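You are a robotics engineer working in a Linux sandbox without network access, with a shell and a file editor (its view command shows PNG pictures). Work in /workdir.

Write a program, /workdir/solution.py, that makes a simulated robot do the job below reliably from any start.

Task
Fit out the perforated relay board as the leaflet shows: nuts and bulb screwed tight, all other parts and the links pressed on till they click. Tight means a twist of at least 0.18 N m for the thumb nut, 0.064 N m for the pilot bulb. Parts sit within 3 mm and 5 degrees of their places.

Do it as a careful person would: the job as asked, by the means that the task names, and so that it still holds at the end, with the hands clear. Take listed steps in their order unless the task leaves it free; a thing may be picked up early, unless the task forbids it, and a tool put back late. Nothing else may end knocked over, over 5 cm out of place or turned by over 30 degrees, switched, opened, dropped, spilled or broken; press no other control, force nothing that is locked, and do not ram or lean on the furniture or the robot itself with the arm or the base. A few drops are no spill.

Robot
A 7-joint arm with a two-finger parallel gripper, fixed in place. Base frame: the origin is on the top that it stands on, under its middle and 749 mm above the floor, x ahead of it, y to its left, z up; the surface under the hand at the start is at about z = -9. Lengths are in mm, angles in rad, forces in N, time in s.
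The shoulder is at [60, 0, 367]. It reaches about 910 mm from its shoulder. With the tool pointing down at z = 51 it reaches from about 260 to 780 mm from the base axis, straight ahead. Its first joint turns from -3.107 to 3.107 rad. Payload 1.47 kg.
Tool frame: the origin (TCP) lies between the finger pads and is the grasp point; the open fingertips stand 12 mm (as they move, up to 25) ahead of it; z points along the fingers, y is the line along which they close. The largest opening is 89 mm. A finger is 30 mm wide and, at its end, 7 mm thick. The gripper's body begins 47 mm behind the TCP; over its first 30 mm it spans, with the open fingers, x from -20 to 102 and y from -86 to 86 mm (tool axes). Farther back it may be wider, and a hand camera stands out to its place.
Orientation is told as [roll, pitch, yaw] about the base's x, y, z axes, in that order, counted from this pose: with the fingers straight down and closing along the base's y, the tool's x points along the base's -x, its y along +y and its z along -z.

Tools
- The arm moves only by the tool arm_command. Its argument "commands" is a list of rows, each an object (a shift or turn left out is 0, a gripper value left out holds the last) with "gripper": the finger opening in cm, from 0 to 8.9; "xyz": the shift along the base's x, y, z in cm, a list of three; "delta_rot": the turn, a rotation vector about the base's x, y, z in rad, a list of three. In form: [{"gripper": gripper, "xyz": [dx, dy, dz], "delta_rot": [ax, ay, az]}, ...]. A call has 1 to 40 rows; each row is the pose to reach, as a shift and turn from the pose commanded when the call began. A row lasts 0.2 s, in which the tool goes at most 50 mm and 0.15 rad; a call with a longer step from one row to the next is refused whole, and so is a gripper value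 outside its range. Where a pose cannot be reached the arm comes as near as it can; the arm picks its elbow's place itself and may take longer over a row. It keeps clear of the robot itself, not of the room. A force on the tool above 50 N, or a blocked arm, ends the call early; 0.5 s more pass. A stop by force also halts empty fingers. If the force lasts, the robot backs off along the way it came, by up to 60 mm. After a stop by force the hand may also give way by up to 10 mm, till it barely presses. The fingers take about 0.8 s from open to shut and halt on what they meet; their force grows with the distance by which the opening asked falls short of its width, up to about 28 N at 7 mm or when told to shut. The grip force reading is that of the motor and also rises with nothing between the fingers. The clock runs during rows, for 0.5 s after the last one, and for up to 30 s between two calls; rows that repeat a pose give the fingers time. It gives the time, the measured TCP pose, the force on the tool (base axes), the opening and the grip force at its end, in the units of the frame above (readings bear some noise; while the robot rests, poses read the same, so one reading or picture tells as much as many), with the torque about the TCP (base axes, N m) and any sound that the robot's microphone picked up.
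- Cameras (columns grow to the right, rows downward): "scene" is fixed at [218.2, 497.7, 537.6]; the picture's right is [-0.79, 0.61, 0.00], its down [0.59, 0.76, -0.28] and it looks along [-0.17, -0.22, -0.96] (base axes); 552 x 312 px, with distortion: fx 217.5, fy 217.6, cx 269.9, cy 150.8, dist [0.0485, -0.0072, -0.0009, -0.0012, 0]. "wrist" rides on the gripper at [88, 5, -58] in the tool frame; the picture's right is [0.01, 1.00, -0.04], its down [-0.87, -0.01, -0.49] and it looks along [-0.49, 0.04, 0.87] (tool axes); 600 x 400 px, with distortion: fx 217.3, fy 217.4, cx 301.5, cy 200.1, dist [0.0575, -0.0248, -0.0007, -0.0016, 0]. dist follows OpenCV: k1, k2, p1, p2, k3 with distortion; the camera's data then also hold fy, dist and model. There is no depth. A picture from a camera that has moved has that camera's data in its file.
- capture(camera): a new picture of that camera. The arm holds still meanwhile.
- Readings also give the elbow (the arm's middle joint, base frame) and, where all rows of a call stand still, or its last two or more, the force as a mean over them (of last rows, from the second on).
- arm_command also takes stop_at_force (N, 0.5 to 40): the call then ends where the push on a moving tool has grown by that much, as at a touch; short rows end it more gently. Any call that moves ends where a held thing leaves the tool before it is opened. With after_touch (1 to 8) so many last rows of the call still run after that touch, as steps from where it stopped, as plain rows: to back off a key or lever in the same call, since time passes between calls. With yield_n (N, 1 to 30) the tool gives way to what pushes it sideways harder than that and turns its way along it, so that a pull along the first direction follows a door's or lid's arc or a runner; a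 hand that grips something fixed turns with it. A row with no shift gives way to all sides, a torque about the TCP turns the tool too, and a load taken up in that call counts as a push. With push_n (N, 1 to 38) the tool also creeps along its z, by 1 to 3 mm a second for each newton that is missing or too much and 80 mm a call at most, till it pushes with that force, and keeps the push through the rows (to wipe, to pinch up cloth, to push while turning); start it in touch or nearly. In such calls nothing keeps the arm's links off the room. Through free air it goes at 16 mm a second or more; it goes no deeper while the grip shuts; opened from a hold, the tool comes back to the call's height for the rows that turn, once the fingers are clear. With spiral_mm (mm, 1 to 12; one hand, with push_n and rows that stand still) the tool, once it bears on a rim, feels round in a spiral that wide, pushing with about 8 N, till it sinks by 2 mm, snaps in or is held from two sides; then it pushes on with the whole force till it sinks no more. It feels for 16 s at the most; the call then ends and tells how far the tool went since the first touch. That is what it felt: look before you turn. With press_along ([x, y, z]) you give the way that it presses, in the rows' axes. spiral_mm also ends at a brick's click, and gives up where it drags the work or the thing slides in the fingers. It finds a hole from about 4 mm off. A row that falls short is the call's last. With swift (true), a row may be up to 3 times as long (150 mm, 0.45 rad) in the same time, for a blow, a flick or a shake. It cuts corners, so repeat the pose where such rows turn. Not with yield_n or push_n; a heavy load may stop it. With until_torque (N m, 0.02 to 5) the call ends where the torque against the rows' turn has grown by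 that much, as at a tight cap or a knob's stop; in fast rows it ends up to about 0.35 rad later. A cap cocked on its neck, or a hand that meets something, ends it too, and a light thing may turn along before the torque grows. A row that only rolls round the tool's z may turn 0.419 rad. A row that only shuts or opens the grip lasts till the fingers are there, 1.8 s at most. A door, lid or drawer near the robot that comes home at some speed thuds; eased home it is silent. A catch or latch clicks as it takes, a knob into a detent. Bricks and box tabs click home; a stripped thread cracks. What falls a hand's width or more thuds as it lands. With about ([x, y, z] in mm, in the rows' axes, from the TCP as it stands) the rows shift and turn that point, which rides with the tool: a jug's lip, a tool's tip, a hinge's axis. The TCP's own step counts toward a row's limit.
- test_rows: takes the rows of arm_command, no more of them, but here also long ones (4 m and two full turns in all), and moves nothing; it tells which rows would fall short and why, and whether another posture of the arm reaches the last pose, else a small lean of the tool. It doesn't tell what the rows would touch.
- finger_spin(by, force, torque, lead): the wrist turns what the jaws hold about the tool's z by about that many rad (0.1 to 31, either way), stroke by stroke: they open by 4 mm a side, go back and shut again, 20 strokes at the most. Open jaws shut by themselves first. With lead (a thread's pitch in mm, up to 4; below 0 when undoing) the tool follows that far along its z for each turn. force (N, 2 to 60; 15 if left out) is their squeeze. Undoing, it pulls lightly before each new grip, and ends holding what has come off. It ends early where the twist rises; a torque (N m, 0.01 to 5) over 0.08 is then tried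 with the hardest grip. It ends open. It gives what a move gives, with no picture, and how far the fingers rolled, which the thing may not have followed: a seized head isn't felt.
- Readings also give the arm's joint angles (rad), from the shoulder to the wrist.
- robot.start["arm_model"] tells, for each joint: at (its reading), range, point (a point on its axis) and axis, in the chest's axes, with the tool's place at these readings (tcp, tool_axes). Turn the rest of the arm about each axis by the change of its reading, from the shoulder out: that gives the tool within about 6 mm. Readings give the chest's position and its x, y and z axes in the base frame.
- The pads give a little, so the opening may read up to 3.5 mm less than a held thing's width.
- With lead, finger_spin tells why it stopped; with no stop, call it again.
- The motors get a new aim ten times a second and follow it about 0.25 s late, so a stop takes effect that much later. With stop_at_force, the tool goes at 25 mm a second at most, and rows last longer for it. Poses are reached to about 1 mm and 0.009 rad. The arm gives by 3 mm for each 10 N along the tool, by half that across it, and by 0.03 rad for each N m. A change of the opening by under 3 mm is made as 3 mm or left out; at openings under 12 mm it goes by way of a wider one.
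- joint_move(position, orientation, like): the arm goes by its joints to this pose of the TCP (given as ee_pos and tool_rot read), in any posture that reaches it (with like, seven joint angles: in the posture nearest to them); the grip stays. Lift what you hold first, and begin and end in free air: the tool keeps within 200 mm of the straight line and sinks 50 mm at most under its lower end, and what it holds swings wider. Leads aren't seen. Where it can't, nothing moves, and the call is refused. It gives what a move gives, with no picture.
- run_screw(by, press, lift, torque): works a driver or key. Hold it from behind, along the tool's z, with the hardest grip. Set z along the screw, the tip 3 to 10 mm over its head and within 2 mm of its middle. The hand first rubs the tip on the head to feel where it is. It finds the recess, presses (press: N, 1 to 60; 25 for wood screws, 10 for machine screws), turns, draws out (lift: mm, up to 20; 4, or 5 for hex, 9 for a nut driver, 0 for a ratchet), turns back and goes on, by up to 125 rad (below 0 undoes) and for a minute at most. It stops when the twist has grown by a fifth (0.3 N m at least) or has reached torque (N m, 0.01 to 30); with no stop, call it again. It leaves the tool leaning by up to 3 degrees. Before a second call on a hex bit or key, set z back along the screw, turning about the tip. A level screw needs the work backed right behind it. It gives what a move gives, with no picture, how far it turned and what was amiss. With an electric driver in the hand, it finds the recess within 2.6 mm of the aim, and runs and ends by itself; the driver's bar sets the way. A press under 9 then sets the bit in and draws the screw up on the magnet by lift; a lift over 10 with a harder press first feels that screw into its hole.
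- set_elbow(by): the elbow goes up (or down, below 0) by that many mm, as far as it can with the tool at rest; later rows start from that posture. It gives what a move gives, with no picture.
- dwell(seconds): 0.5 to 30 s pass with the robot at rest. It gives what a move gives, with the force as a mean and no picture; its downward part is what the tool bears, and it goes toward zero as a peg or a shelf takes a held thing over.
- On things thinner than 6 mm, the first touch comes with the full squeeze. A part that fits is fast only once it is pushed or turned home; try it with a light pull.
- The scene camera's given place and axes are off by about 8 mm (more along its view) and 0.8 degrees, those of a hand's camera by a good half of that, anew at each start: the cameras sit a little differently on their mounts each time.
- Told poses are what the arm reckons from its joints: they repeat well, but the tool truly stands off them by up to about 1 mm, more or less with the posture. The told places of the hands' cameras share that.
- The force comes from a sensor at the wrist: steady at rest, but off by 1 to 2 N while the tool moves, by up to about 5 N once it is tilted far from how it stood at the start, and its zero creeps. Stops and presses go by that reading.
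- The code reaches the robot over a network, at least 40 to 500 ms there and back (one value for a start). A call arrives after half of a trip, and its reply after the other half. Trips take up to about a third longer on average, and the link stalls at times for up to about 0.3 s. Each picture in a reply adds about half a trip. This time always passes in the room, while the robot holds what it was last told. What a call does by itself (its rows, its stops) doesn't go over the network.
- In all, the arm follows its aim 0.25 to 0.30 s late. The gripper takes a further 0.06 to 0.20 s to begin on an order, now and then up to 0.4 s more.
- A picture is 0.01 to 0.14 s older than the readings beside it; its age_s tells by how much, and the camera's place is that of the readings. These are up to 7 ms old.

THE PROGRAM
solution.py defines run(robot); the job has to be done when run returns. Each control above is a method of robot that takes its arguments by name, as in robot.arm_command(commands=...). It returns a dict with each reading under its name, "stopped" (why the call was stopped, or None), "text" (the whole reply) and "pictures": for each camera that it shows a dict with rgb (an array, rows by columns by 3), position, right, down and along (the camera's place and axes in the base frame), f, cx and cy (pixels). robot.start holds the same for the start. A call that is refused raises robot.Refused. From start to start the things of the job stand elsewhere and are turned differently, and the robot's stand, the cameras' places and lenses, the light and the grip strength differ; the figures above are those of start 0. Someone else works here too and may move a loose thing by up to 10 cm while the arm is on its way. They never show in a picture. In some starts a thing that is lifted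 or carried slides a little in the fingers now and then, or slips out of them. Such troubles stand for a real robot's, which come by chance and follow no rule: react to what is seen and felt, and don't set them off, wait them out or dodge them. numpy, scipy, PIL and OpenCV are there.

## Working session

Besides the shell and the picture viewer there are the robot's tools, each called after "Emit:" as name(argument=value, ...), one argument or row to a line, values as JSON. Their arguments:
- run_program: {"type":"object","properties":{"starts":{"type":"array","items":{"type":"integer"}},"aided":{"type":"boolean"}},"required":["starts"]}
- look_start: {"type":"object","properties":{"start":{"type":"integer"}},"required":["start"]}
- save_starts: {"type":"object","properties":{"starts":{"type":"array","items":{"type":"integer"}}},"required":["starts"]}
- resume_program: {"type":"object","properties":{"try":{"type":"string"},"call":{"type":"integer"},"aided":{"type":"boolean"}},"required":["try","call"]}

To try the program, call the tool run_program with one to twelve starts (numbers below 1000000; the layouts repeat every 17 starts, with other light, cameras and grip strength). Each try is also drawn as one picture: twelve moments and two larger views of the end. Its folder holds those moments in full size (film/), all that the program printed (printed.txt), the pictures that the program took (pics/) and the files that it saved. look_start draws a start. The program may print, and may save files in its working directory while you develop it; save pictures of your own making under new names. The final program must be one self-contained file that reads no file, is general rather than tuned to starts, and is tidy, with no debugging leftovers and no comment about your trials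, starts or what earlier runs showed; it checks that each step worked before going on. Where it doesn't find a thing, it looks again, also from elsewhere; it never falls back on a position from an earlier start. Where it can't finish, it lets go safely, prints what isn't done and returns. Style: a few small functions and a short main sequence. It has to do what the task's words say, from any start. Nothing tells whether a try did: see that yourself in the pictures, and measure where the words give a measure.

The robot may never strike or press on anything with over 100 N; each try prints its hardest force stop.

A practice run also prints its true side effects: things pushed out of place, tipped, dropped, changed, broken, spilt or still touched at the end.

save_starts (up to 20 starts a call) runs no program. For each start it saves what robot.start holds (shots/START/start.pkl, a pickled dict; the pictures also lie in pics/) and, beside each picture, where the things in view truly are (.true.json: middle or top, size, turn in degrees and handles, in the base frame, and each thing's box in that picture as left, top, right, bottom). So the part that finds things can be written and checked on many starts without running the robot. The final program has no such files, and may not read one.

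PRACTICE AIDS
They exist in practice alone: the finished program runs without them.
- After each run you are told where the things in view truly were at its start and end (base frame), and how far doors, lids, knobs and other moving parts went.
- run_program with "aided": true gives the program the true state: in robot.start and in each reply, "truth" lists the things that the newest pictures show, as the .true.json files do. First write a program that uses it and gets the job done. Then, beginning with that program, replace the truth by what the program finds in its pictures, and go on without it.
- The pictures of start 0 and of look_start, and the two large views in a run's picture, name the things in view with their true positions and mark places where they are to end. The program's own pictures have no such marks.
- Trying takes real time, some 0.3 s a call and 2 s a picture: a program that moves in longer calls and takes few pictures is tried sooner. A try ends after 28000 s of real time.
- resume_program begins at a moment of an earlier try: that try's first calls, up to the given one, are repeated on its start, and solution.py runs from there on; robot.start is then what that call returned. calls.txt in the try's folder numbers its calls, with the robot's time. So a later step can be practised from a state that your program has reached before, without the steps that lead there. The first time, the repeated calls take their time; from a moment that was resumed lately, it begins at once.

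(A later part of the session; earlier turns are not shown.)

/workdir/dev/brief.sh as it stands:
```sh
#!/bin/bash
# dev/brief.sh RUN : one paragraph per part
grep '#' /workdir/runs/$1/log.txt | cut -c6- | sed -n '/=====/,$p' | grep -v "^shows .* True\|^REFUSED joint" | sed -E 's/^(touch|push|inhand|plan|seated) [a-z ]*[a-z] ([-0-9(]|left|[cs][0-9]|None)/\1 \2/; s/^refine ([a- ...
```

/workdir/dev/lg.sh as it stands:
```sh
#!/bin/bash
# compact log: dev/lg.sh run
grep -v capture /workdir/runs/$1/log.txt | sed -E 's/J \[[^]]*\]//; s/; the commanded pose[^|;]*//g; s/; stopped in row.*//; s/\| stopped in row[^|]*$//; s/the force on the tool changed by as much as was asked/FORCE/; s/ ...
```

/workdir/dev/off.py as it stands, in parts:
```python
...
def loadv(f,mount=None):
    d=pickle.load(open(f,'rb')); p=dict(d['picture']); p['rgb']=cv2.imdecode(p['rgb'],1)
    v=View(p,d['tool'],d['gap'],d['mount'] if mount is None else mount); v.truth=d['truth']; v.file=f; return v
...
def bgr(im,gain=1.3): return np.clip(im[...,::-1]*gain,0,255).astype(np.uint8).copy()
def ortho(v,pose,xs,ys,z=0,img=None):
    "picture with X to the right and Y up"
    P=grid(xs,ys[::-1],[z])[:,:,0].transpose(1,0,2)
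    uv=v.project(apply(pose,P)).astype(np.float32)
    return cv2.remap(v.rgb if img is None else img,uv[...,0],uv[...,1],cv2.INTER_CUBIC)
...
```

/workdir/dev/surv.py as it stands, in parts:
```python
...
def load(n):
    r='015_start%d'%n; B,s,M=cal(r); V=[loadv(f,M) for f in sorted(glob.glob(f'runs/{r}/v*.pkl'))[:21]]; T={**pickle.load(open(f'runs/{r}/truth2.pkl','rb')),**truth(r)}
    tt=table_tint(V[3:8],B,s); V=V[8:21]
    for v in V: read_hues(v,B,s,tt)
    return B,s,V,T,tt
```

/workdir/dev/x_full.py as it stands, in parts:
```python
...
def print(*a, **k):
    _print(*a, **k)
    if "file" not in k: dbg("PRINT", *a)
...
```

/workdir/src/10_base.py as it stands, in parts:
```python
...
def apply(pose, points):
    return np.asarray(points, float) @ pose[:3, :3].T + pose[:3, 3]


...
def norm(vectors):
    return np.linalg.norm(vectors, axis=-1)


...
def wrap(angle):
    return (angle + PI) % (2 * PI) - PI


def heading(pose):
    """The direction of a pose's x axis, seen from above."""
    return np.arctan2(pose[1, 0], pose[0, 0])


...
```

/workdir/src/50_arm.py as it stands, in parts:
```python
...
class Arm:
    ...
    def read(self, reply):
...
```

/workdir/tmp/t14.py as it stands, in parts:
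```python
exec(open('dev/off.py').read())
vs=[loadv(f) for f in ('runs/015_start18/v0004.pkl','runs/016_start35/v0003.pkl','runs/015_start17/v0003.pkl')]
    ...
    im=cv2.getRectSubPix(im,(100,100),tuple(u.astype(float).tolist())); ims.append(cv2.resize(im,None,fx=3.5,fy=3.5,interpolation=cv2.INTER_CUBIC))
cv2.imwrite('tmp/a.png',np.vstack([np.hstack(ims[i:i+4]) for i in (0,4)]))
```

```bash
cd /workdir && dev/brief.sh 017_start46 | sed -E 's/R [a-z ]* s([0-9.]*) q([0-9.]*) d[0-9.]* terr \([-0-9]{1,2}\.[^)]*\);/R;/g; s/seated s[0-9.]* (q[-0-9.]*) d[0-9.]* terr (\([^)]*\)|-)/seated \1/g' | cut -c1-900; echo;  dev/brief.sh 017_start34 | sed -E 's/R [a-z ]* s([0-9.]*) q([0-9.]*) d[0-9.]* terr \([-0-9]{1,2}\.[^)]*\);/R;/g; s/seated s[0-9.]* (q[-0-9.]*) d[0-9.]* terr (\([^)]*\)|-)/seated \1/g' | cut -c1-700
```

```text
rail call 64;R;plan c0.3 w34 lean 3 0 o0 s4.5;inhand (0.6 0.0 0.8 0.0 3.0);t 1.1 (-0.1 -0.2);seated q0.45 (0.6 0.6 0.7 3.3 -0.1 0.3) true (0.9 -0.5 -0.1 0.1 0.0);
nut call 103;R;plan c0.0 w24 lean 0 0 o0 s7.0;inhand (-0.5 -0.4 -0.3 0.0 0.0);t 11.4 (-0.5 0.8);p10 5.3 (0.5 0.2);seated q0.61 (-0.1 0.2 0.1 -0.8 -0.3 -0.0) true (-0.6 0.2 0.9 0.0 0.0);
right nut call 146;R;plan c0.0 w24 lean 0 0 o0 s7.0;inhand (-1.1 -0.4 -0.3 0.0 0.0);t 5.4 (0.4 1.1);seated q0.65 (0.2 0.5 -0.3 2.3 -0.2 -0.0) true (0.5 0.0 0.9 0.0 0.0);
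grey relay call 186;R;plan c0.0 w44 lean 0 3 o0 s7.0;inhand (0.2 0.7 -0.0 -0.2 3.0);t 6.1 (0.1 0.4);p14 4.4 (-0.5 0.9);p24 -0.8 (0.0 2.6) snap;seated q0.50 (0.0 0.4 -0.6 -2.7 0.2 -0.4) true (-0.2 2.2 -0.5 -0.1 0.0);
blue relay call 222;R;plan c0.1 w44 lean 0 3 o0 s7.0;inhand (0.9 -0.3 -1.0 0.0 3.0);t 6.0 (-0.3 0.5);p14 4.7 (-0.6 3.5);p24 -1.5 (-0.5 3.7) snap;seated q0.37 (0.5 -0.2 1.2 -4.9 -1.0 -0.1) true (0.5 3.5 -0.7 -0.1 3.0);PRINT blue relay: not seen in place;
grey block call 259;R;plan c0.3 w46 lean 0 3 o0 s7.0;inhand (-0.5 -0.3 0.1 0.6 3.0);t 0.7 (-0.2 -0.6);p14 0.3 (-0.2 -0.7);p24 -0.1 (-0.5 -0.6);p36 -2.9 (-0.2 0.5) snap;seated q0.58 (1.1 -1.0 -0.9 -2.8 -1.3 -0.7) true (-0.3 0.1 -0.8 0.9 0.0);
blue block call 297;R;plan c0.2 w46 lean 0 3 o0 s7.0;inhand (0.5 0.2 -0.3 0.1 3.0);t 6.6 (0.4 0.8);p10 0.3 (-0.5 -0.9);p14 -1.3 (-0.5 0.4) snap;seated q0.66 (1.1 -1.3 -0.6 -3.0 -0.9 -0.2) true (0.7 0.1 -0.9 -0.1 0.0);
green block call 334;R;plan c0.1 w46 lean 0 3 o0 s7.0;inhand (0.0 0.5 -0.0 0.0 3.0);t 6.7 (-0.0 1.2);p10 0.3 (1.1 0.0);p14 -1.2 (0.6 0.6) snap;seated q0.60 (1.7 -1.1 -0.4 -2.8 -1.8 -0.6) true (0.8 -0.5 -1.0 -0.1 0.0);
red cover call 368;R;plan c0.7 w16 lean 0 1 o0 s7.0;inhand (0.1 0.3 0.2 0.0 1.0);t 1.3 (-1.0 0.5);p14 0.0 (-1.0 1.4) snap;seated q0.63 (-0.7 0.9 -0.8 -0.0 1.0 0.0) true (-0.4 0.5 0.3 0.0 1.0);
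white cover call 402;R;plan c0.7 w16 lean 0 2 o0 s7.0;inhand (-0.3 0.1 -1.3 0.0 2.0);t -1.4 (-0.0 0.6);p14 -2.8 (0.0 1.9) snap;seated q0.69 (-0.4 0.1 -0.6 -0.5 1.3 -0.0) true (-0.4 0.6 0.0 0.0 3.0);
blue link call 435;R;plan c0.2 w14 lean 1 1 o0 s7.0;inhand (-0.5 0.2 0.2 0.3 2.0);t 1.2 (0.6 -0.3);p14 -0.5 (-0.3 0.5) snap;seated q0.64 (0.0 0.2 2.3 -1.1 -0.6 1.8) true (-0.0 0.3 -0.8 0.2 0.0);
yellow link call 467;R;plan c0.2 w14 lean 1 2 o0 s4.5;inhand (0.1 0.3 0.5 0.9 1.0);t 0.3 (-0.1 0.3);p14 -1.4 (0.5 1.3) snap;seated q0.59 (0.5 0.5 -1.0 -1.1 0.5 -0.7) true (0.9 0.6 -2.0 1.0 3.0);
red link call 502;R;plan c1.9 w20 lean 1 1 o8 s4.5;inhand (0.6 -0.2 1.0 0.0 5.0);t 9.5 (-0.5 0.7);p10 1.7 (1.5 -0.5) snap;seated q0.70 (-0.4 -0.6 0.1 -0.9 0.7 -0.4) true (-0.1 -0.0 -1.4 1.2 0.0);
green link call 538;R;plan c1.4 w20 lean 1 2 o8 s7.0;inhand (-0.4 -0.5 0.7 0.6 1.0);t -1.1 (0.2 -0.4);p14 -3.6 (0.7 -1.0) snap;seated q0.44 (-0.5 -1.6 0.6 -3.4 0.8 2.8) true (0.5 -1.8 -4.4 1.0 0.0);
fuse base call 574;R;plan c0.3 w25 lean 6 6 o2 s7.0;inhand (0.2 -0.1 -0.7 0.0 0.0);t 1.2 (-0.4 0.1);p14 -0.3 (-0.5 -0.1) snap;seated q0.39 (-0.9 1.9 0.1 2.5 1.3 1.9) true (-0.3 0.1 0.4 0.1 0.0);
breaker call 610;R;plan c0.5 w64 lean 0 0 o0 s7.0;inhand (-0.3 -0.7 5.0 0.2 1.0);t 6.3 (-0.2 -0.0);p10 4.9 (-0.8 0.2) snap;seated q0.67 (-0.2 0.1 0.5 -0.4 -0.5 -0.2) true (-0.5 -0.1 0.7 0.1 0.0);
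switch call 642;R;plan c0.5 w50 lean 0 0 o0 s7.0;inhand (0.2 0.6 0.5 -0.5 0.0);t 1.6 (0.4 -0.0);p14 0.2 (0.2 0.1) snap;seated q0.53 (0.2 0.0 -0.2 0.1 -0.9 0.3) true (-0.2 0.1 0.1 -0.9 0.0);
lampholder call 675;R;plan c0.0 w45 lean 0 0 o0 s7.0;inhand (-0.5 0.5 -0.1 -0.1 0.0);t 6.5 (0.8 0.8);p10 2.3 (-7.0 0.2);p14 2.3 (-6.8 0.5);p24 2.1 (-6.9 0.6);p36 -1.4 (-7.3 0.2);inhand (-0.8 -0.2 -8.5 -0.2 2.0);t -1.1 (0.4 0.1);p14 -1.3 (0.4 0.4);p24 -1.5 (0.4 0.4);p36 -1.8 (0.3 0.6);inhand (-1.6 -0.5 -8.7 -0.2 1.0);t -1.6 (0.3 -0.1);p14 -1.7 (0.5 0.0);p24 -1.7 (0.5 0.0);p36 -1.8 (0.5 0.1);PRINT lampholder: it does not go on;t -17.2 (-306.2 38.7);R;plan c0.2 w45 lean 0 0 o4 s7.0;inhand (-0.2 0.1 3.4 0.2 0.0);t 10.0 (-0.3 0.6);p10 2.2 (-1.1 2.5);p14 2.2 (-1.1 2.5);p24 2.0 (-1.0 2.7);p36 -1.3 (-1.5 1.7);inhand (-1.7 0.1 -9.0 -0.0 0.0);t -1.6 (0.3 1.1);p14 -1.7 (0.3 1.1);p24 -1.7 (0.3 1.1);p36 -1.8 (0.3 1.1);inhand (-1.7 0.1 -8.9 -0.0 0.0);t -1.6 (0.1 -0.3);p14 -1.9 (-0.1 -0.6);p24 -1.9 (0.0 -0.5);p36 -1.9 (-0.1 -0.6);PRINT lampholder: it does not go on;t -17.3 (-301.9 42.6);R;plan c0.4 w24
bulb call 931;t -17.4 (-294.8 19.1);R;plan c0.0 w27 lean 2 0 o0 s7.0;inhand -;t 4.4 (-0.3 0.4);PRINT bulb: it does not get tight;shows lampholder False q-0.07 d3.9 (-4.8 -27.6 99.7 1.0 85.0);R lampholder s0.30 q-0.06 d3.5 terr (-30.0 -10.8 75.8 29.1 75.0);R lampholder s0.35 q-0.08 d1.8 terr -;R lampholder s0.47 q0.22 d2.1 terr (101.2 -209.1 99.2 -2.5 89.0);R;R lampholder s0.37 q-0.01 d3.5 terr (-14.9 20.0 31.2 -18.9 75.0);PRINT bulb: not found;seated q0.25 (105.5 -463.5 3.8 -0.4 0.1 3.1) true -;plan c0.0 w27 lean 0 0 o0 s7.0;shows bulb False q0.14 d0.4 -;PRINT bulb: it has moved;seated q0.21 (104.7 -458.5 5.2 -0.0 -0.5 3.1) true -;plan c0.0 w27 lean 1 0 o0 s7.0;shows bulb False q0.05 d1.2 -;PRINT bulb: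 it has moved;seated q0.22 (104.9 -454.8 4.9 1.8 -0.1 3.1) true -;plan c0.0 w27 lean 2 0 o0 s7.0;shows bulb False q0.10 d0.7 -;PRINT bulb: it has moved;seated q0.20 (104.7 -449.7 4.9 5.9 1.
fuse carrier call 1091;shows lampholder False q0.00 d1.3 (-529.2 -54.2 6.2 -17.9 101.0);R lampholder s0.43 q-0.10 d2.5 terr (-34.4 -41.4 6.4 -33.8 101.0);R;R;R lampholder s0.39 q-0.09 d1.4 terr -;PRINT fuse carrier: not found;R;plan c0.2 w19 lean 0 3 o4 s7.0;inhand (0.3 0.4 -0.0 0.3 3.0);t 8.1 (-0.2 0.4);p10 5.9 (0.6 -1.5);p14 3.5 (0.3 -1.8);p24 -0.1 (0.4 -1.3) snap;seated q0.70 (-0.8 -1.1 0.8 -0.6 2.3 -0.8) true -;


rail call 66;R;plan c0.8 w36 lean 2 0 o31 s7.0;inhand (-0.6 0.1 0.0 -0.3 2.0);t -0.1 (0.5 0.6);seated q0.54 (0.5 0.5 -1.3 1.8 0.4 -0.1) true (0.4 0.5 0.1 -0.3 0.0);
nut call 104;R;plan c0.9 w26 lean 12 12 o5 s7.0;inhand (-0.1 -0.7 -0.5 0.0 0.0);t 5.3 (0.3 0.5);seated q0.61 (0.5 0.7 0.1 1.0 -1.7 -0.0) true (0.6 0.8 0.9 0.0 0.0);
right nut call 146;R;plan c0.0 w26 lean 0 0 o0 s7.0;inhand (-0.1 -0.2 -0.0 0.0 0.0);t 12.5 (0.0 0.6);p10 4.0 (0.7 0.4);seated q0.71 (0.4 -0.0 -0.3 1.0 0.7 0.0) true (0.1 0.1 1.0 0.0 0.0);
grey relay call 188;R;plan c1.5 w47 lean 0 2 o0 s4.5;inhand (0.1 -0.2 -0.0 -0.2 2.0);t 7.0 (-0.3 0.4);p14 4.2 (-0.2 1.3);p24 0.3 (-0.6 2.2) snap;seated q0.50 (-0.3 0.5 0.4 -1.5 -0.0 0.3) true (-0.1 1.5 0.7 -0.2 0.0);
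blue relay call 224;R;plan c0.7 w47 lean 0 2 o0 s7.0;inhand (0.2 -0.2 -0.8 -0.4 2.0);t 7.2 (-0.3 1.1);p14 5.8 (-0.9 1.2);p24 1.2 (-0.5 1.5) snap;seated q0.47 (-0.2 0.2 1.4 -0.7 -0.3 -0.2) true (-0.2 1.0 1.2 -0.2 1.0);
grey block call 260;R;plan c0.3 w50 lean 0 2 o0 s7.0;inhand (0.4 -0.6 0.9 -0.2 2.0);t 3.3 (0.6 0.1);p14 3.0 (0.4 0.5);p24 1.6 (-0.0 1.0) snap;seated q0.58 (0.1 0.0 1.4 -1.2 -0.9 -0.4) true (0.1 0.1 1.7 -0.2 0.0);
blue block call 295;R;plan c0.3 w50 lean 0 2 o0 s7.0;inhand (0.1 0.5 0.1 -0.0 2.0);t 3.6 (-0.1 0.1);p14 3.2 (-0.1 0.1);p24 1.7 (-0.4 0.7) snap;seated q0.67 (0.0 0.2 1.8 -1.1 -0.7 -0.1) true (-0.3 0.3 2.0 -0.2 0.0);
green block call 332;R;plan c0.4 w50 lean 0 2 o0 s7.0;inhand (0.2 0.1 0.2 -0.1 2.0);t 3.5 (0.2 0.1);p14 3.2 (0.4 -0.0);p24 1.7 (-0.1 1.0) snap;seated q0.61 (-0.4 0.2 2.3 -1.3 -0.0 -0.0) true (0.1 -0.1 2.2 -0.2 0.0);
red cover call 369;R;plan c0.6 w17 lean 0 0 o0 s7.0;inhand (-0.3 -0.2 1.8 0.0 0.0);t 1.8 (-0.2 0.4);p14 1.6 (-0.6 1.2);p24 0.7 (-0.9 1.6) snap;seated q0.63 (-1.1 0.1 -0.7 0.1 0.8 0.0) true (-0.6 -0.1 -0.5 0.0 0.0);
white cover call 406;R;plan c0.5 w17 lean 0 1 o0 s7.0;inhand (-0.1 -0.6 0.2 0.0 1.0);t 0.9 (0.1 0.3);p14 -0.8 (-0.4 2.3) snap;seated q0.76 (-0.7 0.2 -1.2 -2.9 2.5 -0.0) true (0.1 1.6 -1.0 0.0 0.0);
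blue link call 439;R;plan c0.2 w15 lean 1 0 o0 s7.0;inhand (-0.4 0.2 0.9 0.7 1.0);t 1.7 (0.2 -0.1);p14 0.3 (-0.4 0.4) snap;seated q0.63 (-0.9 -0.6 0.7 -1.2 0.3 0.7) true (0.0 0.4 -1.0 0.5 0.0);
yellow link call 471;R;plan c0.3 w15 lean 2 1 o0 s7.0;inhand (0.5 -0.2 0.0 1.0 3.0);t -1.5 (-0.1 -0.1) snap;seated q0.55 (-0.8 0.1 -1.2 -1.4 0.5 0.7) true (-0.1 0.6 -1.3 1.0 1.0);
red link call 502;R;plan c1.4 w21 lean 0 0 o8 s4.5;inhand (1.4 -0.1 1.3 -0.6 1.0);t 1.0 (-0.5 0.1);p14 -0.3 (0.2 -0.6) snap;seated q0.69 (-1.3 -1.5 -1.6 -2.4 1.6 -1.4) true (0.1 0.5 -1.2 -0.5 0.0);
green link call 538;R;plan c1.4 w21 lean 0 1 o8 s7.0;inhand (0.5 -0.3 0.8 0.0 2.0);t 0.2 (-0.2 0.4);p14 -1.0 (-0.1 -0.2) snap;seated q0.56 (-1.7 -1.0 0.2 -3.0 2.8 -0.4) true (0.1 0.5 -1.2 0.0 0.0);
fuse base call 574;R;plan c0.2 w26 lean 0 0 o4 s7.0;inhand (0.0 -0.3 -0.2 -0.3 0.0);t 1.2 (0.0 0.2);p14 0.9 (-0.1 0.4);p24 -0.1 (0.0 0.4) snap;seated q0.41 (-0.3 0.5 0.7 0.8 1.8 0.3) true (0.2 0.3 1.2 -0.3 0.0);
breaker call 614;R;plan c2.2 w34 lean 0 0 o4 s7.0;inhand (0.4 -0.2 0.6 -0.4 0.0);t 5.2 (-0.2 0.7);p14 0.3 (0.2 0.2) snap;seated q0.69 (0.6 -0.8 0.5 -2.6 -1.4 0.4) true (0.8 0.4 0.1 -0.3 0.0);
switch call 647;R;plan c8.0 w36 lean 30 30 o9 s7.0;inhand (-0.2 0.0 0.8 -0.3 0.0);t 2.2 (-0.0 0.5);p14 1.9 (0.1 0.8);p24 1.7 (-0.0 0.9);p36 -1.8 (0.3 1.0) snap;seated q0.56 (0.0 1.3 1.1 0.6 0.3 0.7) true (0.4 -0.2 -0.0 -0.3 0.0);
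lampholder call 686;R;plan c0.0 w47 lean 0 0 o0 s7.0;inhand (-0.3 0.2 -0.1 -0.5 0.0);t 1.2 (0.0 0.1);p14 -0.2 (0.4 0.3) snap;seated q0.73 (0.2 -0.4 -0.2 -0.5 -0.3 0.3) true (0.0 0.1 -0.2 -0.3 0.0);
bulb call 718;R;plan c0.0 w29 lean 2 1 o0 s7.0;inhand -;t 15.5 (0.3 0.5);p10 3.6 (2.9 2.5) pop;PRINT bulb: out of reach;seated q0.49 (2.4 0.3 7.3 0.9 -2.8 -0.0) true (0.1 0.1 6.3 0.0 0.0);plan c0.2 w29 lean 4 6 o2 s7.0;inhand -;t 13.6 (0.0 0.0);p10 12.8 (-0.9 -1.3);inhand -;t 12.8 (0.2 0.0);p10 12.3 (1.1 2.9);inhand -;t 12.5 (-0.1 0.7);p10 12.1 (1.1 2.9);PRINT bulb: it does not go on;t 12.5 (0.0 -1.1);R;plan c0.2 w29 lean 8 1 o0 s7.0;inhand (-0.2 -0.4 0.2 0.0 4.0);t 12.4 (0.1 0.6);p10 5.5 (-1.1 -2.4);PRINT bulb: out of reach;seated q0.45 (1.9 -2.7 12.2 0.9 -3.1 -0.0) true (-0.6 -3.0 12.3 0.0 0.0);plan c0.2 w29 lean 6 6 o2 s7.0;inhand -;t 12.8 (-0.9 0.2);p10 12.1 (1.0 3.0);inhand -;t 12.2 (-0
fuse carrier call 933;R bulb s0.45 q-0.10 d9.8 terr (-259.4 -127.1 36.1 0.0 11.0);R;R;plan c5.1 w20 lean 9 13 o15 s7.0;inhand (1.4 -0.1 -1.4 0.1 4.0);t 7.5 (-0.4 0.3);p14 2.3 (-0.5 -0.5);p24 -1.5 (-0.7 -0.8) snap snap;seated q0.69 (-1.7 -0.2 0.0 0.9 2.7 0.4) true (-0.3 0.2 -0.2 0.4 3.0);
```

```bash
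cd /workdir && dev/lg.sh 017_start34 | sed -n '/===== bulb/,$p' | sed -n '/inhand/,$p' | head -12 | cut -c1-400; echo; dev/lg.sh 017_start45 | sed -n '/===== bulb/,$p' | sed -n '/inhand/,$p' | head -16 | cut -c1-400; echo; grep -h "above 50\|too high\|force stop\|stopped in row" runs/017_start41/log.txt | grep -v "as much as was asked\|sank" | sed -E 's/J \[[^]]*\]//' | cut -c1-330 | head -20
```

```text
 # inhand bulb -
738 1506.9 n5 [-0.4 0.2 -9.9] [ 0. 0. -0.] -> [225.6 113.1 106.6] [0.007 -0.009 -2.59] F [-0.8 -0.7 -0.2] [0.1 -0.13 0.02] g 28.9 28.1 | | 
739 1509.8 n22 [ 0. 0. -32.6] [-0. 0. 0.] stop_at_force=4 -> [226.6 112.3 93.0] [0.009 -0.009 -2.59] F [-0.3 -1.4 -0.1] [0.09 -0.17 0.01] g 28.9 27.7 | row 11: FORCE
 # touch bulb left 15.5 off (0.3 0.5)
740 1523.9 n8 [0. 0. 0.] [ 0. 0. -0.] push_n=10 press_along=[ 0 0 -1] spiral_mm=3.5 -> [229.7 111.1 81.1] [-0.059 -0.028 -2.586] F [-3.2 -2.0 10.5] [-0.02 -0.09 0.01] g 28.3 27.3 | row 8: SANK| ; went: [3.4, -1.1, -1.2] ; heard: pop 
 # push bulb 10 left 3.6 off (2.9 2.5) pop
741 1524.9 n2 [0. 0. 2.9] [-0. -0. -0.] -> [229.5 111.3 83.3] [-0.058 -0.028 -2.587] F [-1.7 -1.2 -0.8] [0.04 -0.12 0.01] g 28.3 27.9 | | 
742 1526.4 n1 [0. 0. 0.] [-0. 0. -0.] g3.41 -> [229.4 111.0 84.4] [-0.061 -0.019 -2.587] F [-1.0 -0.8 -0.2] [0.12 -0.16 0.0] g 34.1 0.0 | | 
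743 1528.4 n7 [ 2.4 -1.7 45.9] [0. 0. 0.] -> [232.5 108.8 130.0] [-0.061 -0.019 -2.587] F [-0.9 -0.8 -0.2] [0.12 -0.14 0.0] g 34.1 0.1 | | 
 # PRINT bulb: out of reach
744 1531.4 joint_m position=[224.64 128.61 134.48] orientation=[0. 0. 1.93] like=[ 1.09 -0.56 -0.68 3.13 -0.67 0.57 2.28] -> [224.8 128.8 134.0] [0.0 0.0 1.934] F [-1.0 -0.6 -0.4] [0.1 -0.16 0.01] g 34.1 0.0 | | 
746 1535.1 joint_m position=[242.42 122.98 134.48] orientation=[ 0. 0. -2.55] like=[ 0.59 -0.44 0. 3.12 0. 0.46 -0. ] -> [242.1 123.2 134.0] [-0.002 -0.002 -2.548] F [-1.0 -0.7 -0.2] [0.12 -0.15 0.01] g 34.1 0.2 | | 

 # inhand bulb -
842 1860.5 n5 [ 0.6 -0.4 -10.4] [ 0. -0. -0.] -> [239.5 -409.7 108.3] [0.009 0.215 2.654] F [-0.8 0.4 -0.3] [-0.06 -0.11 0.01] g 27.9 27.7 | | 
843 1863.3 n22 [ 0. 0. -32.1] [-0. -0. 0.] stop_at_force=4 -> [240.0 -409.6 95.6] [0.007 0.215 2.653] F [-0.3 0.8 -0.4] [-0.04 -0.16 0.02] g 27.9 27.7 | row 11: FORCE
 # touch bulb left 15.1 off (0.8 1.4)
844 1881.2 n8 [0. 0. 0.] [-0. 0. 0.] push_n=10 press_along=[ 0 0 -1] spiral_mm=3.5 -> [239.2 -406.7 85.8] [0.023 0.229 2.574] F [-4.1 -4.4 7.8] [-0.37 0.11 -0.03] g 27.6 27.8 | | ; went: [0.1, 2.4, 0.2] ; heard: pop
 # push bulb 10 left 5.3 off (-2.1 0.7) pop
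845 1882.2 n2 [0. 0. 2.2] [-0. 0. 0.] -> [239.6 -406.4 86.0] [0.03 0.227 2.59] F [-4.0 -6.0 3.4] [-0.43 0.08 -0.03] g 27.6 27.9 | | 
846 1883.8 n1 [0. 0. 0.] [ 0. 0. -0.] g3.33 -> [239.5 -405.9 86.1] [0.028 0.227 2.588] F [-0.9 0.6 -0.3] [-0.09 -0.13 0.02] g 33.2 0.1 | | 
847 1885.8 n7 [-8. 6.5 44.3] [ 0. 0. -0.] -> [233.7 -393.0 125.9] [0.005 0.22 2.597] F [-0.9 0.5 -0.4] [-0.08 -0.13 0.01] g 33.2 0.0 | | 
848 1886.6 n1 [ 0. 0. 15.] [-0. 0. 0.] -> [233.3 -392.6 140.3] [0.005 0.22 2.596] F [-0.8 0.6 -0.5] [-0.1 -0.13 0.02] g 33.2 0.0 | | 
849 1888.5 joint_m position=[ 241.39 -410.82 140.9 ] orientation=[0. 0. 1.99] like=[-1.16 0.26 -0. 2.32 -0. 0.56 -0. ] -> [241.5 -411.4 141.4] [0.0 0.002 1.988] F [-0.8 0.7 -0.4] [-0.11 -0.1 0.01] g 33.2 0.1 | | 
850 1889.5 n2 [ -0.1 0.6 -10.1] [ 0. 0. -0.] g4.03 -> [241.7 -410.3 130.7] [0.0 0.0 1.988] F [-0.8 0.7 -0.3] [-0.1 -0.1 0.02] g 40.0 0.1 | | 
851 1892.9 n14 [ -0.2 -0.3 -44.7] [-0. 0. -0.] stop_at_force=5 -> [241.3 -410.6 86.4] [0.0 0.0 1.988] F [-1.0 0.6 -0.4] [-0.09 -0.14 0.02] g 40.0 0.1 | | 
852 1951.9 finger_ by=25 torque=0.1 lead=2.0 -> [241.6 -410.6 82.4] [0.0 -0.006 1.637] F [-1.0 0.8 -0.2] [-0.11 -0.14 0.01] g 40.0 0.1 | the twist at the wrist rose to the torque asked for | ; fingers rolled: 13.84 ; strokes: 7 ; stopped: the twist at the wrist rose to the torque asked for
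853 1953.9 n7 [ 0. 0. 50.] [-0. -0. -0.] -> [241.5 -410.6 132.2] [0.0 -0.004 1.637] F [-0.8 0.6 -0.3] [-0.09 -0.11 0.0] g 40.0 0.0 | | 
854 1956.5 joint_m position=[ 256.13 -408.04 131.11] orientation=[-0. 0. 0.19] like=[-1.12 0.29 -0. 2.31 -0. 0.54 1.83] -> [256.1 -408.1 131.2] [-0.002 0.0 0.189] F [-0.6 0.8 -0.6] [-0.11 -0.08 0.02] g 40.0 0.1 | | 

588 1390 1351.4 arm_com n8 [0. 0. 0.] [-0. 0. 0.] g-1 push_n=36 press_along=[ 0 0 -1] yield_n=2 -> [319.9 -209.6 120.5] [-0.022 0.091 2.201] F [-1.5 -1.1 1.2] [0.15 0.03 -0.01] g 15.5 28.1  | stopped in row 4: the force on the tool passed its limit at 56 N (the readings are from after the stop); the commanded pose is now the mea
684 1611 1517.0 arm_com n8 [0. 0. 0.] [-0. 0. 0.] g-1 push_n=36 press_along=[ 0 0 -1] yield_n=2 -> [316.2 -208.1 119.9] [-0.023 0.1 2.202] F [-1.3 -0.4 2.5] [0.17 0.07 0.02] g 15.9 27.6  | stopped in row 8: the force on the tool passed its limit at 80 N (the readings are from after the stop); the commanded pose is now the measur
1049 2088 2117.8 arm_com n8 [0. 0. 0.] [ 0. -0. -0.] g-1 push_n=36 press_along=[ 0 0 -1] yield_n=2 -> [138.4 -243.0 35.1] [0.001 0.017 2.463] F [-0.8 0.0 3.0] [0.21 0.09 0.04] g 45.5 27.3  | stopped in row 8: the force on the tool passed its limit at 91 N (the readings are from after the stop); the commanded pose is now the meas
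1111 2196 2241.3 arm_com n16 [ 0. 0. -24.] [ 0. 0. -0.] g-1 stop_at_force=4 -> [139.4 -241.7 55.6] [0.0 -0.004 2.468] F [0.6 -0.5 0.0] [0.09 0.11 0.01] g 22.9 27.3  | stopped in row 15: the force on the tool passed its limit at 50 N (the readings are from after the stop); the commanded pose is now the measured one | stops so far
```

View /workdir/runs/017_start34/film.png

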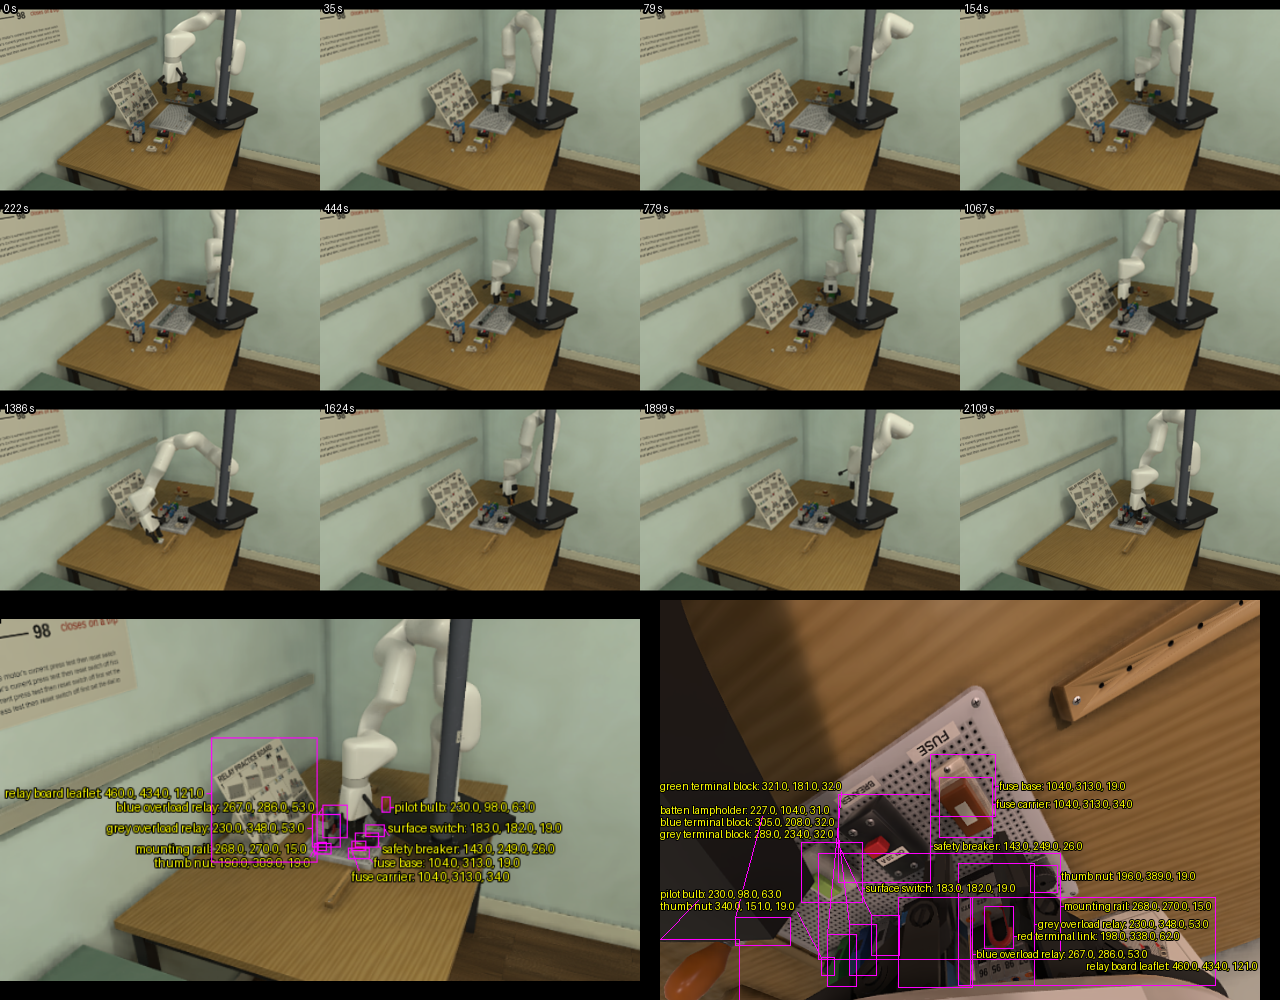

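```bash
cd /workdir
for n in 34 41 45 46; do echo $n $(grep -h "heard" runs/017_start$n/log.txt | sed -E 's/^([0-9]+) .*heard: ([^;]*).*/\1:\2/' | tr -d ' ' | tr '\n' ' '); done
cat > tmp/t15.py <<'E'
exec(open('dev/off.py').read())
ims=[]
for n in (34,41,45,46):
    r=f'runs/017_start{n}/'; S=pickle.load(open(sorted(glob.glob(r+'state*'))[0],'rb')); B=S['board']; s=S['size']
    o=[]
    for f in sorted(glob.glob(r+'held*')):
        nm,g=pickle.load(open(f,'rb'))
        if nm in('lampholder','fuse base','fuse carrier'):
            d=pickle.load(open(f.replace('held','v'),'rb')); t=[t for t in d['truth'] if nm in t['name']]
            o.append((nm[-6:],f[-8:-4],round(np.degrees(wrap(np.radians(t[0]['yaw'])-heading(B)))) if t else None))
    print(n,o)
    vs=[loadv(f,S['mount']) for f in sorted(glob.glob(r+'v*'))[3:8]]
    v=min(vs,key=lambda v:norm(v.pose[:3,3]-apply(B,(0,-62,60))))
    ims.append(bgr(ortho(v,B,np.arange(-150,150,.2)*s,np.arange(-95,-30,.2)*s,3)))
cv2.imwrite('tmp/a.png',np.vstack(ims[1:]))
E
python3 tmp/t15.py
```

```text
34 213:snap 249:snap 284:snap 321:snap 358:snap 396:snap 429:snap 461:snap 493:snap 526:snap 562:snap 599:snap 602:pop 637:snap 673:snap 708:snap 740:pop 1024:snap,snap
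41 215:snap 253:snap 292:snap 329:snap 332:pop 364:snap 403:snap 405:pop 732:snap 867:snap 902:snap 939:snap 976:snap 1010:snap 1146:snap 1184:pop 1219:snap
45 209:snap 245:snap 279:snap 313:snap 348:snap 384:snap 422:snap 457:snap 491:snap 524:snap 559:snap 595:snap 630:snap 666:snap 669:pop 810:snap 844:pop 884:snap
46 211:snap 248:snap 285:snap 323:snap 357:snap 392:snap 425:snap 427:pop 457:snap 492:snap 527:snap 562:snap 597:snap 634:snap 666:snap 1055:pop 1197:snap
34 [('e base', '0595', 0), ('holder', '0705', 0), ('arrier', '1020', -179)]
41 [('e base', '0936', None), ('holder', '1042', None), ('holder', '1051', None), ('holder', '1059', None), ('holder', '1092', None), ('holder', '1101', None), ('holder', '1109', None), ('holder', '1143', None), ('arrier', '1213', None)]
45 [('e base', '0592', 0), ('holder', '0698', -90), ('holder', '0708', -90), ('holder', '0716', -91), ('holder', '0751', -91), ('holder', '0761', -91), ('holder', '0769', -91), ('holder', '0804', -180), ('arrier', '0880', -1)]
46 [('e base', '0594', 0), ('holder', '0695', -90), ('holder', '0705', -90), ('holder', '0713', -90), ('holder', '0746', -90), ('holder', '0755', -90), ('holder', '0763', -90), ('holder', '0828', -90), ('holder', '0838', -90), ('holder', '0846', -90), ('holder', '0879', -90), ('holder', '0906', -91), ('holder', '0916', -91), ('holder', '0924', -90), ('arrier', '1192', 2)]
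```

View /workdir/tmp/a.png

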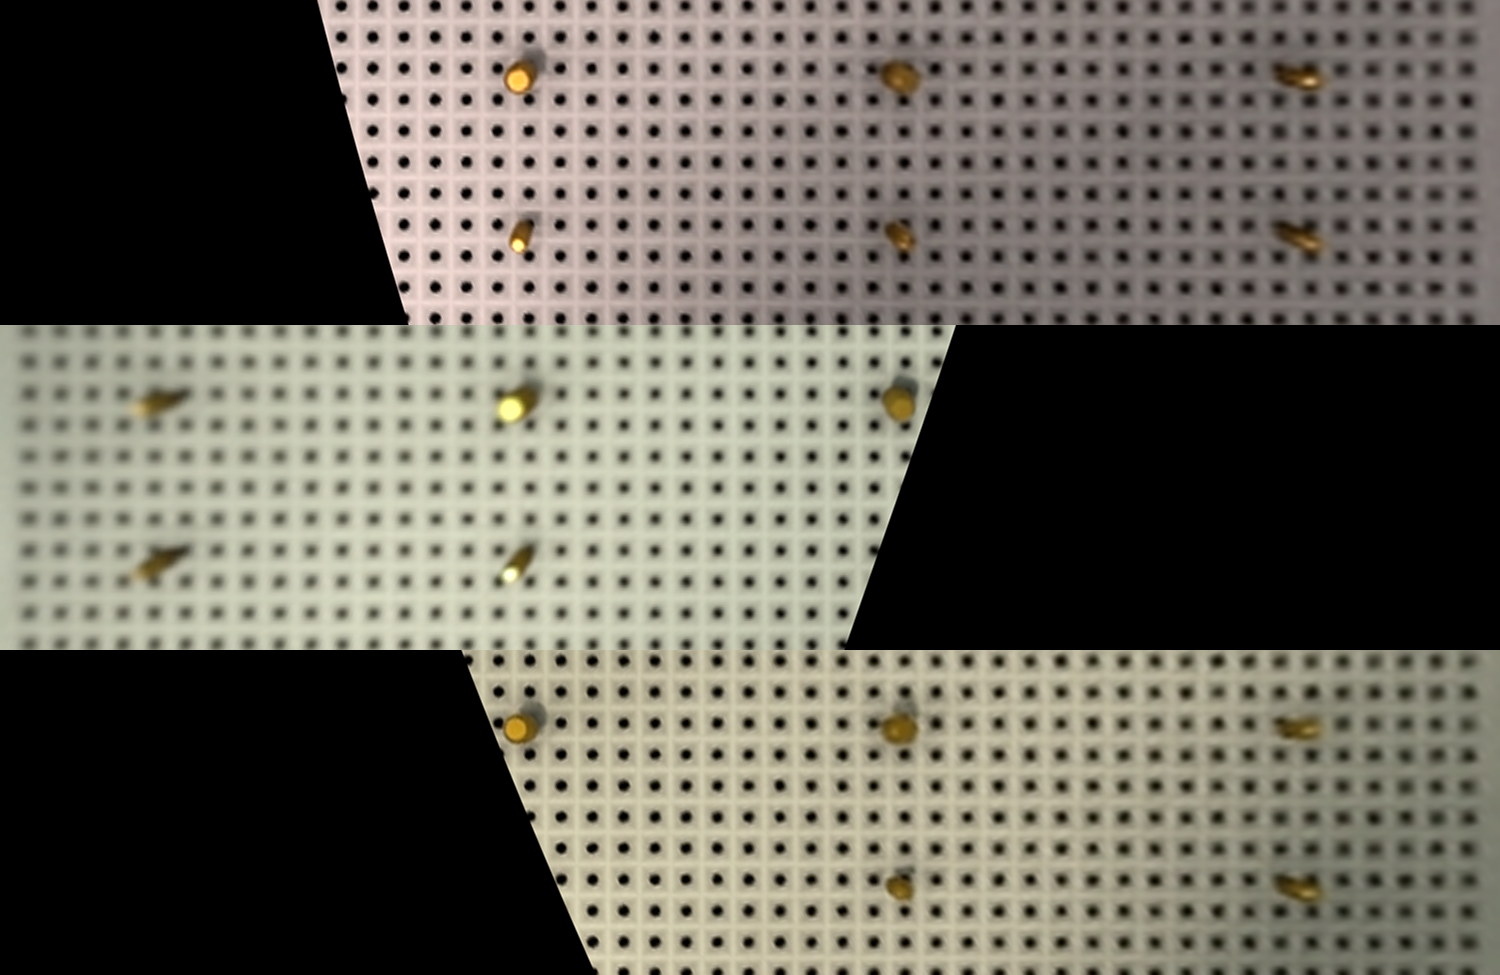

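```bash
cd /workdir && p(){ dev/lg.sh 017_start$1 | grep -v '#' | awk -v a=$2 -v b=$3 '$1>=a && $1<=b' | sed -E 's/press_along=[^]]*\]//; s/\[ ?-?0\. -?0\. -?0\.\]//g' | cut -c1-200; echo; }; p 34 598 602; p 41 325 332; p 41 402 406; p 45 665 669; p 46 424 428; p 41 1179 1185; p 41 1108 1111
```

```text
598 1273.2 n8   push_n=14  yield_n=2 -> [100.5 311.2 39.0] [-0.005 0.009 -2.595] F [-1.1 -2.2 13.8] [0.13 -0.16 -0.01] g 26.8 27.2 | | 
599 1275.5 n8   push_n=24  yield_n=2 -> [100.6 311.1 38.0] [-0.004 0.005 -2.595] F [-1.9 -2.6 21.6] [0.02 -0.19 -0.02] g 26.8 27.9 | | ; heard: snap
600 1276.5 n2 [0. 0. 6.]  -> [100.6 311.0 38.0] [-0.004 0.005 -2.595] F [-0.1 3.9 2.3] [0.08 -0.22 0.0] g 26.8 27.8 | | 
601 1277.9 n1   g3.12 -> [100.5 311.1 38.0] [-0.004 0.005 -2.595] F [-0.8 -0.8 0.5] [0.14 -0.11 0.01] g 31.2 0.0 | | 
602 1279.5 n5 [-0.1 -0.2 31.3]  -> [100.0 307.0 67.4] [0.0 -0.002 -2.595] F [-0.7 -0.9 0.4] [0.16 -0.1 0.0] g 31.2 0.1 | | heard: pop

325 862.9 n5 [ 0. -0.1 -9.8]  -> [250.1 -281.0 68.2] [-0.089 -0.01 0.889] F [0.2 0.0 -0.2] [-0.01 0.07 0.01] g 48.1 27.6 | | 
326 865.8 n14 [ 0. 0. -20.5]  stop_at_force=4 -> [249.5 -280.1 54.3] [-0.089 -0.01 0.889] F [-0.4 0.2 0.8] [0.17 0.15 0.01] g 48.1 28.0 | row 11: FORCE
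327 868.0 n8   push_n=14  yield_n=2 -> [249.7 -280.2 54.0] [-0.086 -0.007 0.888] F [-0.2 0.6 12.0] [0.14 0.2 0.01] g 48.1 28.1 | | 
328 870.3 n8   push_n=24  yield_n=2 -> [250.3 -280.5 53.4] [-0.078 -0.004 0.888] F [-0.4 1.2 23.5] [0.09 0.27 0.02] g 48.1 27.2 | | 
329 872.5 n8   push_n=36  yield_n=2 -> [251.3 -280.9 50.5] [-0.072 -0.005 0.892] F [-1.0 0.7 34.6] [0.28 0.3 0.0] g 48.8 28.7 | | ; heard: snap
330 873.5 n2 [0. 0. 9.7]  -> [251.3 -280.9 50.5] [-0.07 -0.004 0.892] F [4.2 -7.5 7.9] [0.34 0.35 -0.06] g 48.8 27.5 | | 
331 875.6 n1   g5.28 -> [251.4 -280.9 50.4] [-0.068 -0.004 0.892] F [0.1 -0.1 0.1] [0.03 0.04 0.01] g 52.5 0.0 | | 
332 877.6 n7 [-2.4 1.7 42.3]  -> [244.4 -272.4 87.4] [-0.058 -0.009 0.892] F [0.4 -0.5 -0.1] [0.08 0.08 0.01] g 52.5 0.1 | | heard: pop

402 1004.1 n8   push_n=24  yield_n=2 -> [367.4 -159.9 119.9] [-0.005 0.031 2.198] F [-0.9 1.8 24.4] [0.04 0.07 0.0] g 15.5 27.6 | | 
403 1006.3 n8   push_n=36  yield_n=2 -> [368.8 -160.6 119.3] [-0.005 0.037 2.197] F [-1.4 1.2 35.2] [0.02 0.19 -0.01] g 15.5 28.1 | | ; heard: snap
404 1007.4 n2 [0. 0. 9.9]  -> [367.6 -160.3 119.5] [-0.009 0.045 2.199] F [5.1 -2.9 11.5] [-0.16 -0.18 0.06] g 15.5 27.8 | | 
405 1009.9 n1   g2.11 -> [367.1 -160.3 120.2] [-0.009 0.043 2.199] F [0.6 -0.4 0.2] [0.08 0.12 0.0] g 20.7 0.0 | | ; heard: pop
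406 1011.3 n4 [-0.7 0.7 22.5]  -> [360.4 -156.2 134.9] [0.002 0.019 2.199] F [0.6 -0.5 -0.1] [0.1 0.11 -0.01] g 20.7 0.1 | | 

665 1498.3 n8   push_n=14  yield_n=2 -> [237.4 -330.4 40.8] [0.006 0.106 -3.113] F [-1.4 1.6 13.5] [0.03 -0.07 0.0] g 35.3 27.7 | | 
666 1500.5 n8   push_n=24  yield_n=2 -> [237.0 -330.1 39.6] [0.002 0.106 -3.115] F [-1.0 2.4 22.6] [0.03 -0.04 0.0] g 35.3 27.8 | | ; heard: snap
667 1501.5 n2 [0. 0. 6.3]  -> [237.0 -330.0 39.6] [0.002 0.106 -3.115] F [1.5 -2.7 6.3] [-0.09 -0.08 0.01] g 35.3 27.3 | | 
668 1503.4 n1   g3.99 -> [237.0 -330.1 39.5] [0.002 0.106 -3.115] F [-0.7 0.3 -0.1] [-0.05 -0.09 0.01] g 39.1 0.1 | | 
669 1505.2 n6 [-3.6 -0. 34.1]  -> [231.9 -325.8 69.3] [-0.01 0.103 -3.117] F [-0.8 0.2 -0.2] [-0.04 -0.1 0.01] g 39.1 0.0 | | heard: pop

424 1012.6 n13 [ 0. 0. -18.4]  stop_at_force=4 -> [383.6 -98.2 119.7] [0.032 -0.017 2.358] F [0.4 0.9 0.7] [-0.17 0.1 -0.02] g 15.2 27.9 | row 13: FORCE
425 1014.7 n8   push_n=14  yield_n=2 -> [384.7 -98.9 118.3] [0.024 -0.008 2.358] F [-2.3 0.5 15.8] [-0.09 0.06 -0.05] g 15.2 28.1 | | ; heard: snap
426 1015.7 n2 [0. 0. 4.4]  -> [384.1 -98.8 118.7] [0.024 -0.007 2.36] F [2.3 -0.1 3.0] [-0.16 -0.12 -0.01] g 15.2 28.0 | | 
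427 1017.2 n1   g2.07 -> [383.2 -98.8 118.8] [0.024 -0.017 2.358] F [0.2 0.3 4.7] [-0.15 0.04 -0.05] g 20.3 0.1 | | ; heard: pop
428 1018.6 n4 [ 0.6 0.2 22.3]  -> [382.3 -97.6 139.3] [0.028 -0.021 2.358] F [0.1 0.6 -0.1] [-0.12 0.04 -0.02] g 20.3 0.1 | | 

1179 2359.1 n1   g3.31 -> [139.4 -241.0 84.8] [0.004 0.009 1.941] F [0.6 -0.3 -0.3] [0.09 0.11 0.01] g 32.9 0.1 | | ; stops so far: 4, the hardest at 91 N
1180 2361.1 n7 [ 0. 0.4 44.9]  -> [139.5 -240.5 130.4] [0.004 0.01 1.941] F [0.1 -0.2 -0.2] [0.08 0.04 0.02] g 32.9 0.1 | | stops so far: 4, the hardest at 91 N
1181 2362.0 joint_m position=[ 139.09 -241.31 129.9 ] orientation=[0. 0. 1.89] like=[-1.25 -0.26 0. 3.01 0. 0.39 0. ] -> [139.3 -241.3 130.1] [-0.004 -0.002 1.888] F [0.3 -0.5 -0.3] [0.14 0.07 0.02] g
1182 2363.1 n2 [-0.2 -0. -0.2]  g4.01 -> [139.4 -241.3 130.1] [0.009 0.002 1.889] F [0.3 -0.3 -0.5] [0.09 0.08 0.03] g 40.0 0.0 | | stops so far: 4, the hardest at 91 N
1183 2366.5 n14 [ -0.2 -0. -45.1]  stop_at_force=5 -> [138.6 -241.2 84.4] [0.002 0.005 1.89] F [0.1 -0.8 0.0] [0.16 0.06 0.02] g 40.0 0.2 | | ; stops so far: 4, the hardest at 91 N
1184 2406.0 finger_ by=25 torque=0.1 lead=2.0 -> [138.6 -241.6 81.3] [0.0 -0.004 0.181] F [0.6 0.2 3.3] [0.16 0.06 0.02] g 27.8 27.8 | it has come off its thread and is still held | heard: pop ; stops
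1185 2428.6 finger_ by=25 torque=0.1 lead=2.0 -> [138.4 -240.3 83.0] [0.0 0.003 2.009] F [0.2 -0.6 -0.3] [0.15 0.06 0.02] g 41.1 0.1 | the twist at the wrist rose to the torque asked for | ; stops so 

1108 2236.2 n3 [ 0. 0. 19.9]  -> [138.0 -236.0 71.9] [-0.004 -0.016 2.466] F [0.5 -0.4 -0.6] [0.1 0.11 0.0] g 22.9 27.1 | | stops so far: 3, the hardest at 91 N
1110 2237.7 n4 [ 1.4 -5.3 3.4] [-0.01 -0.01 0. ] -> [139.4 -241.4 75.8] [0.0 -0.006 2.468] F [0.6 0.0 -1.0] [0.04 0.12 0.0] g 22.9 27.8 | | ; stops so far: 3, the hardest at 91 N
1111 2241.3 n16 [ 0. 0. -24.]  stop_at_force=4 -> [139.4 -241.7 55.6] [0.0 -0.004 2.468] F [0.6 -0.5 0.0] [0.09 0.11 0.01] g 22.9 27.3 | row 15: the force on the tool passed its limit at 50 N (the rea
```

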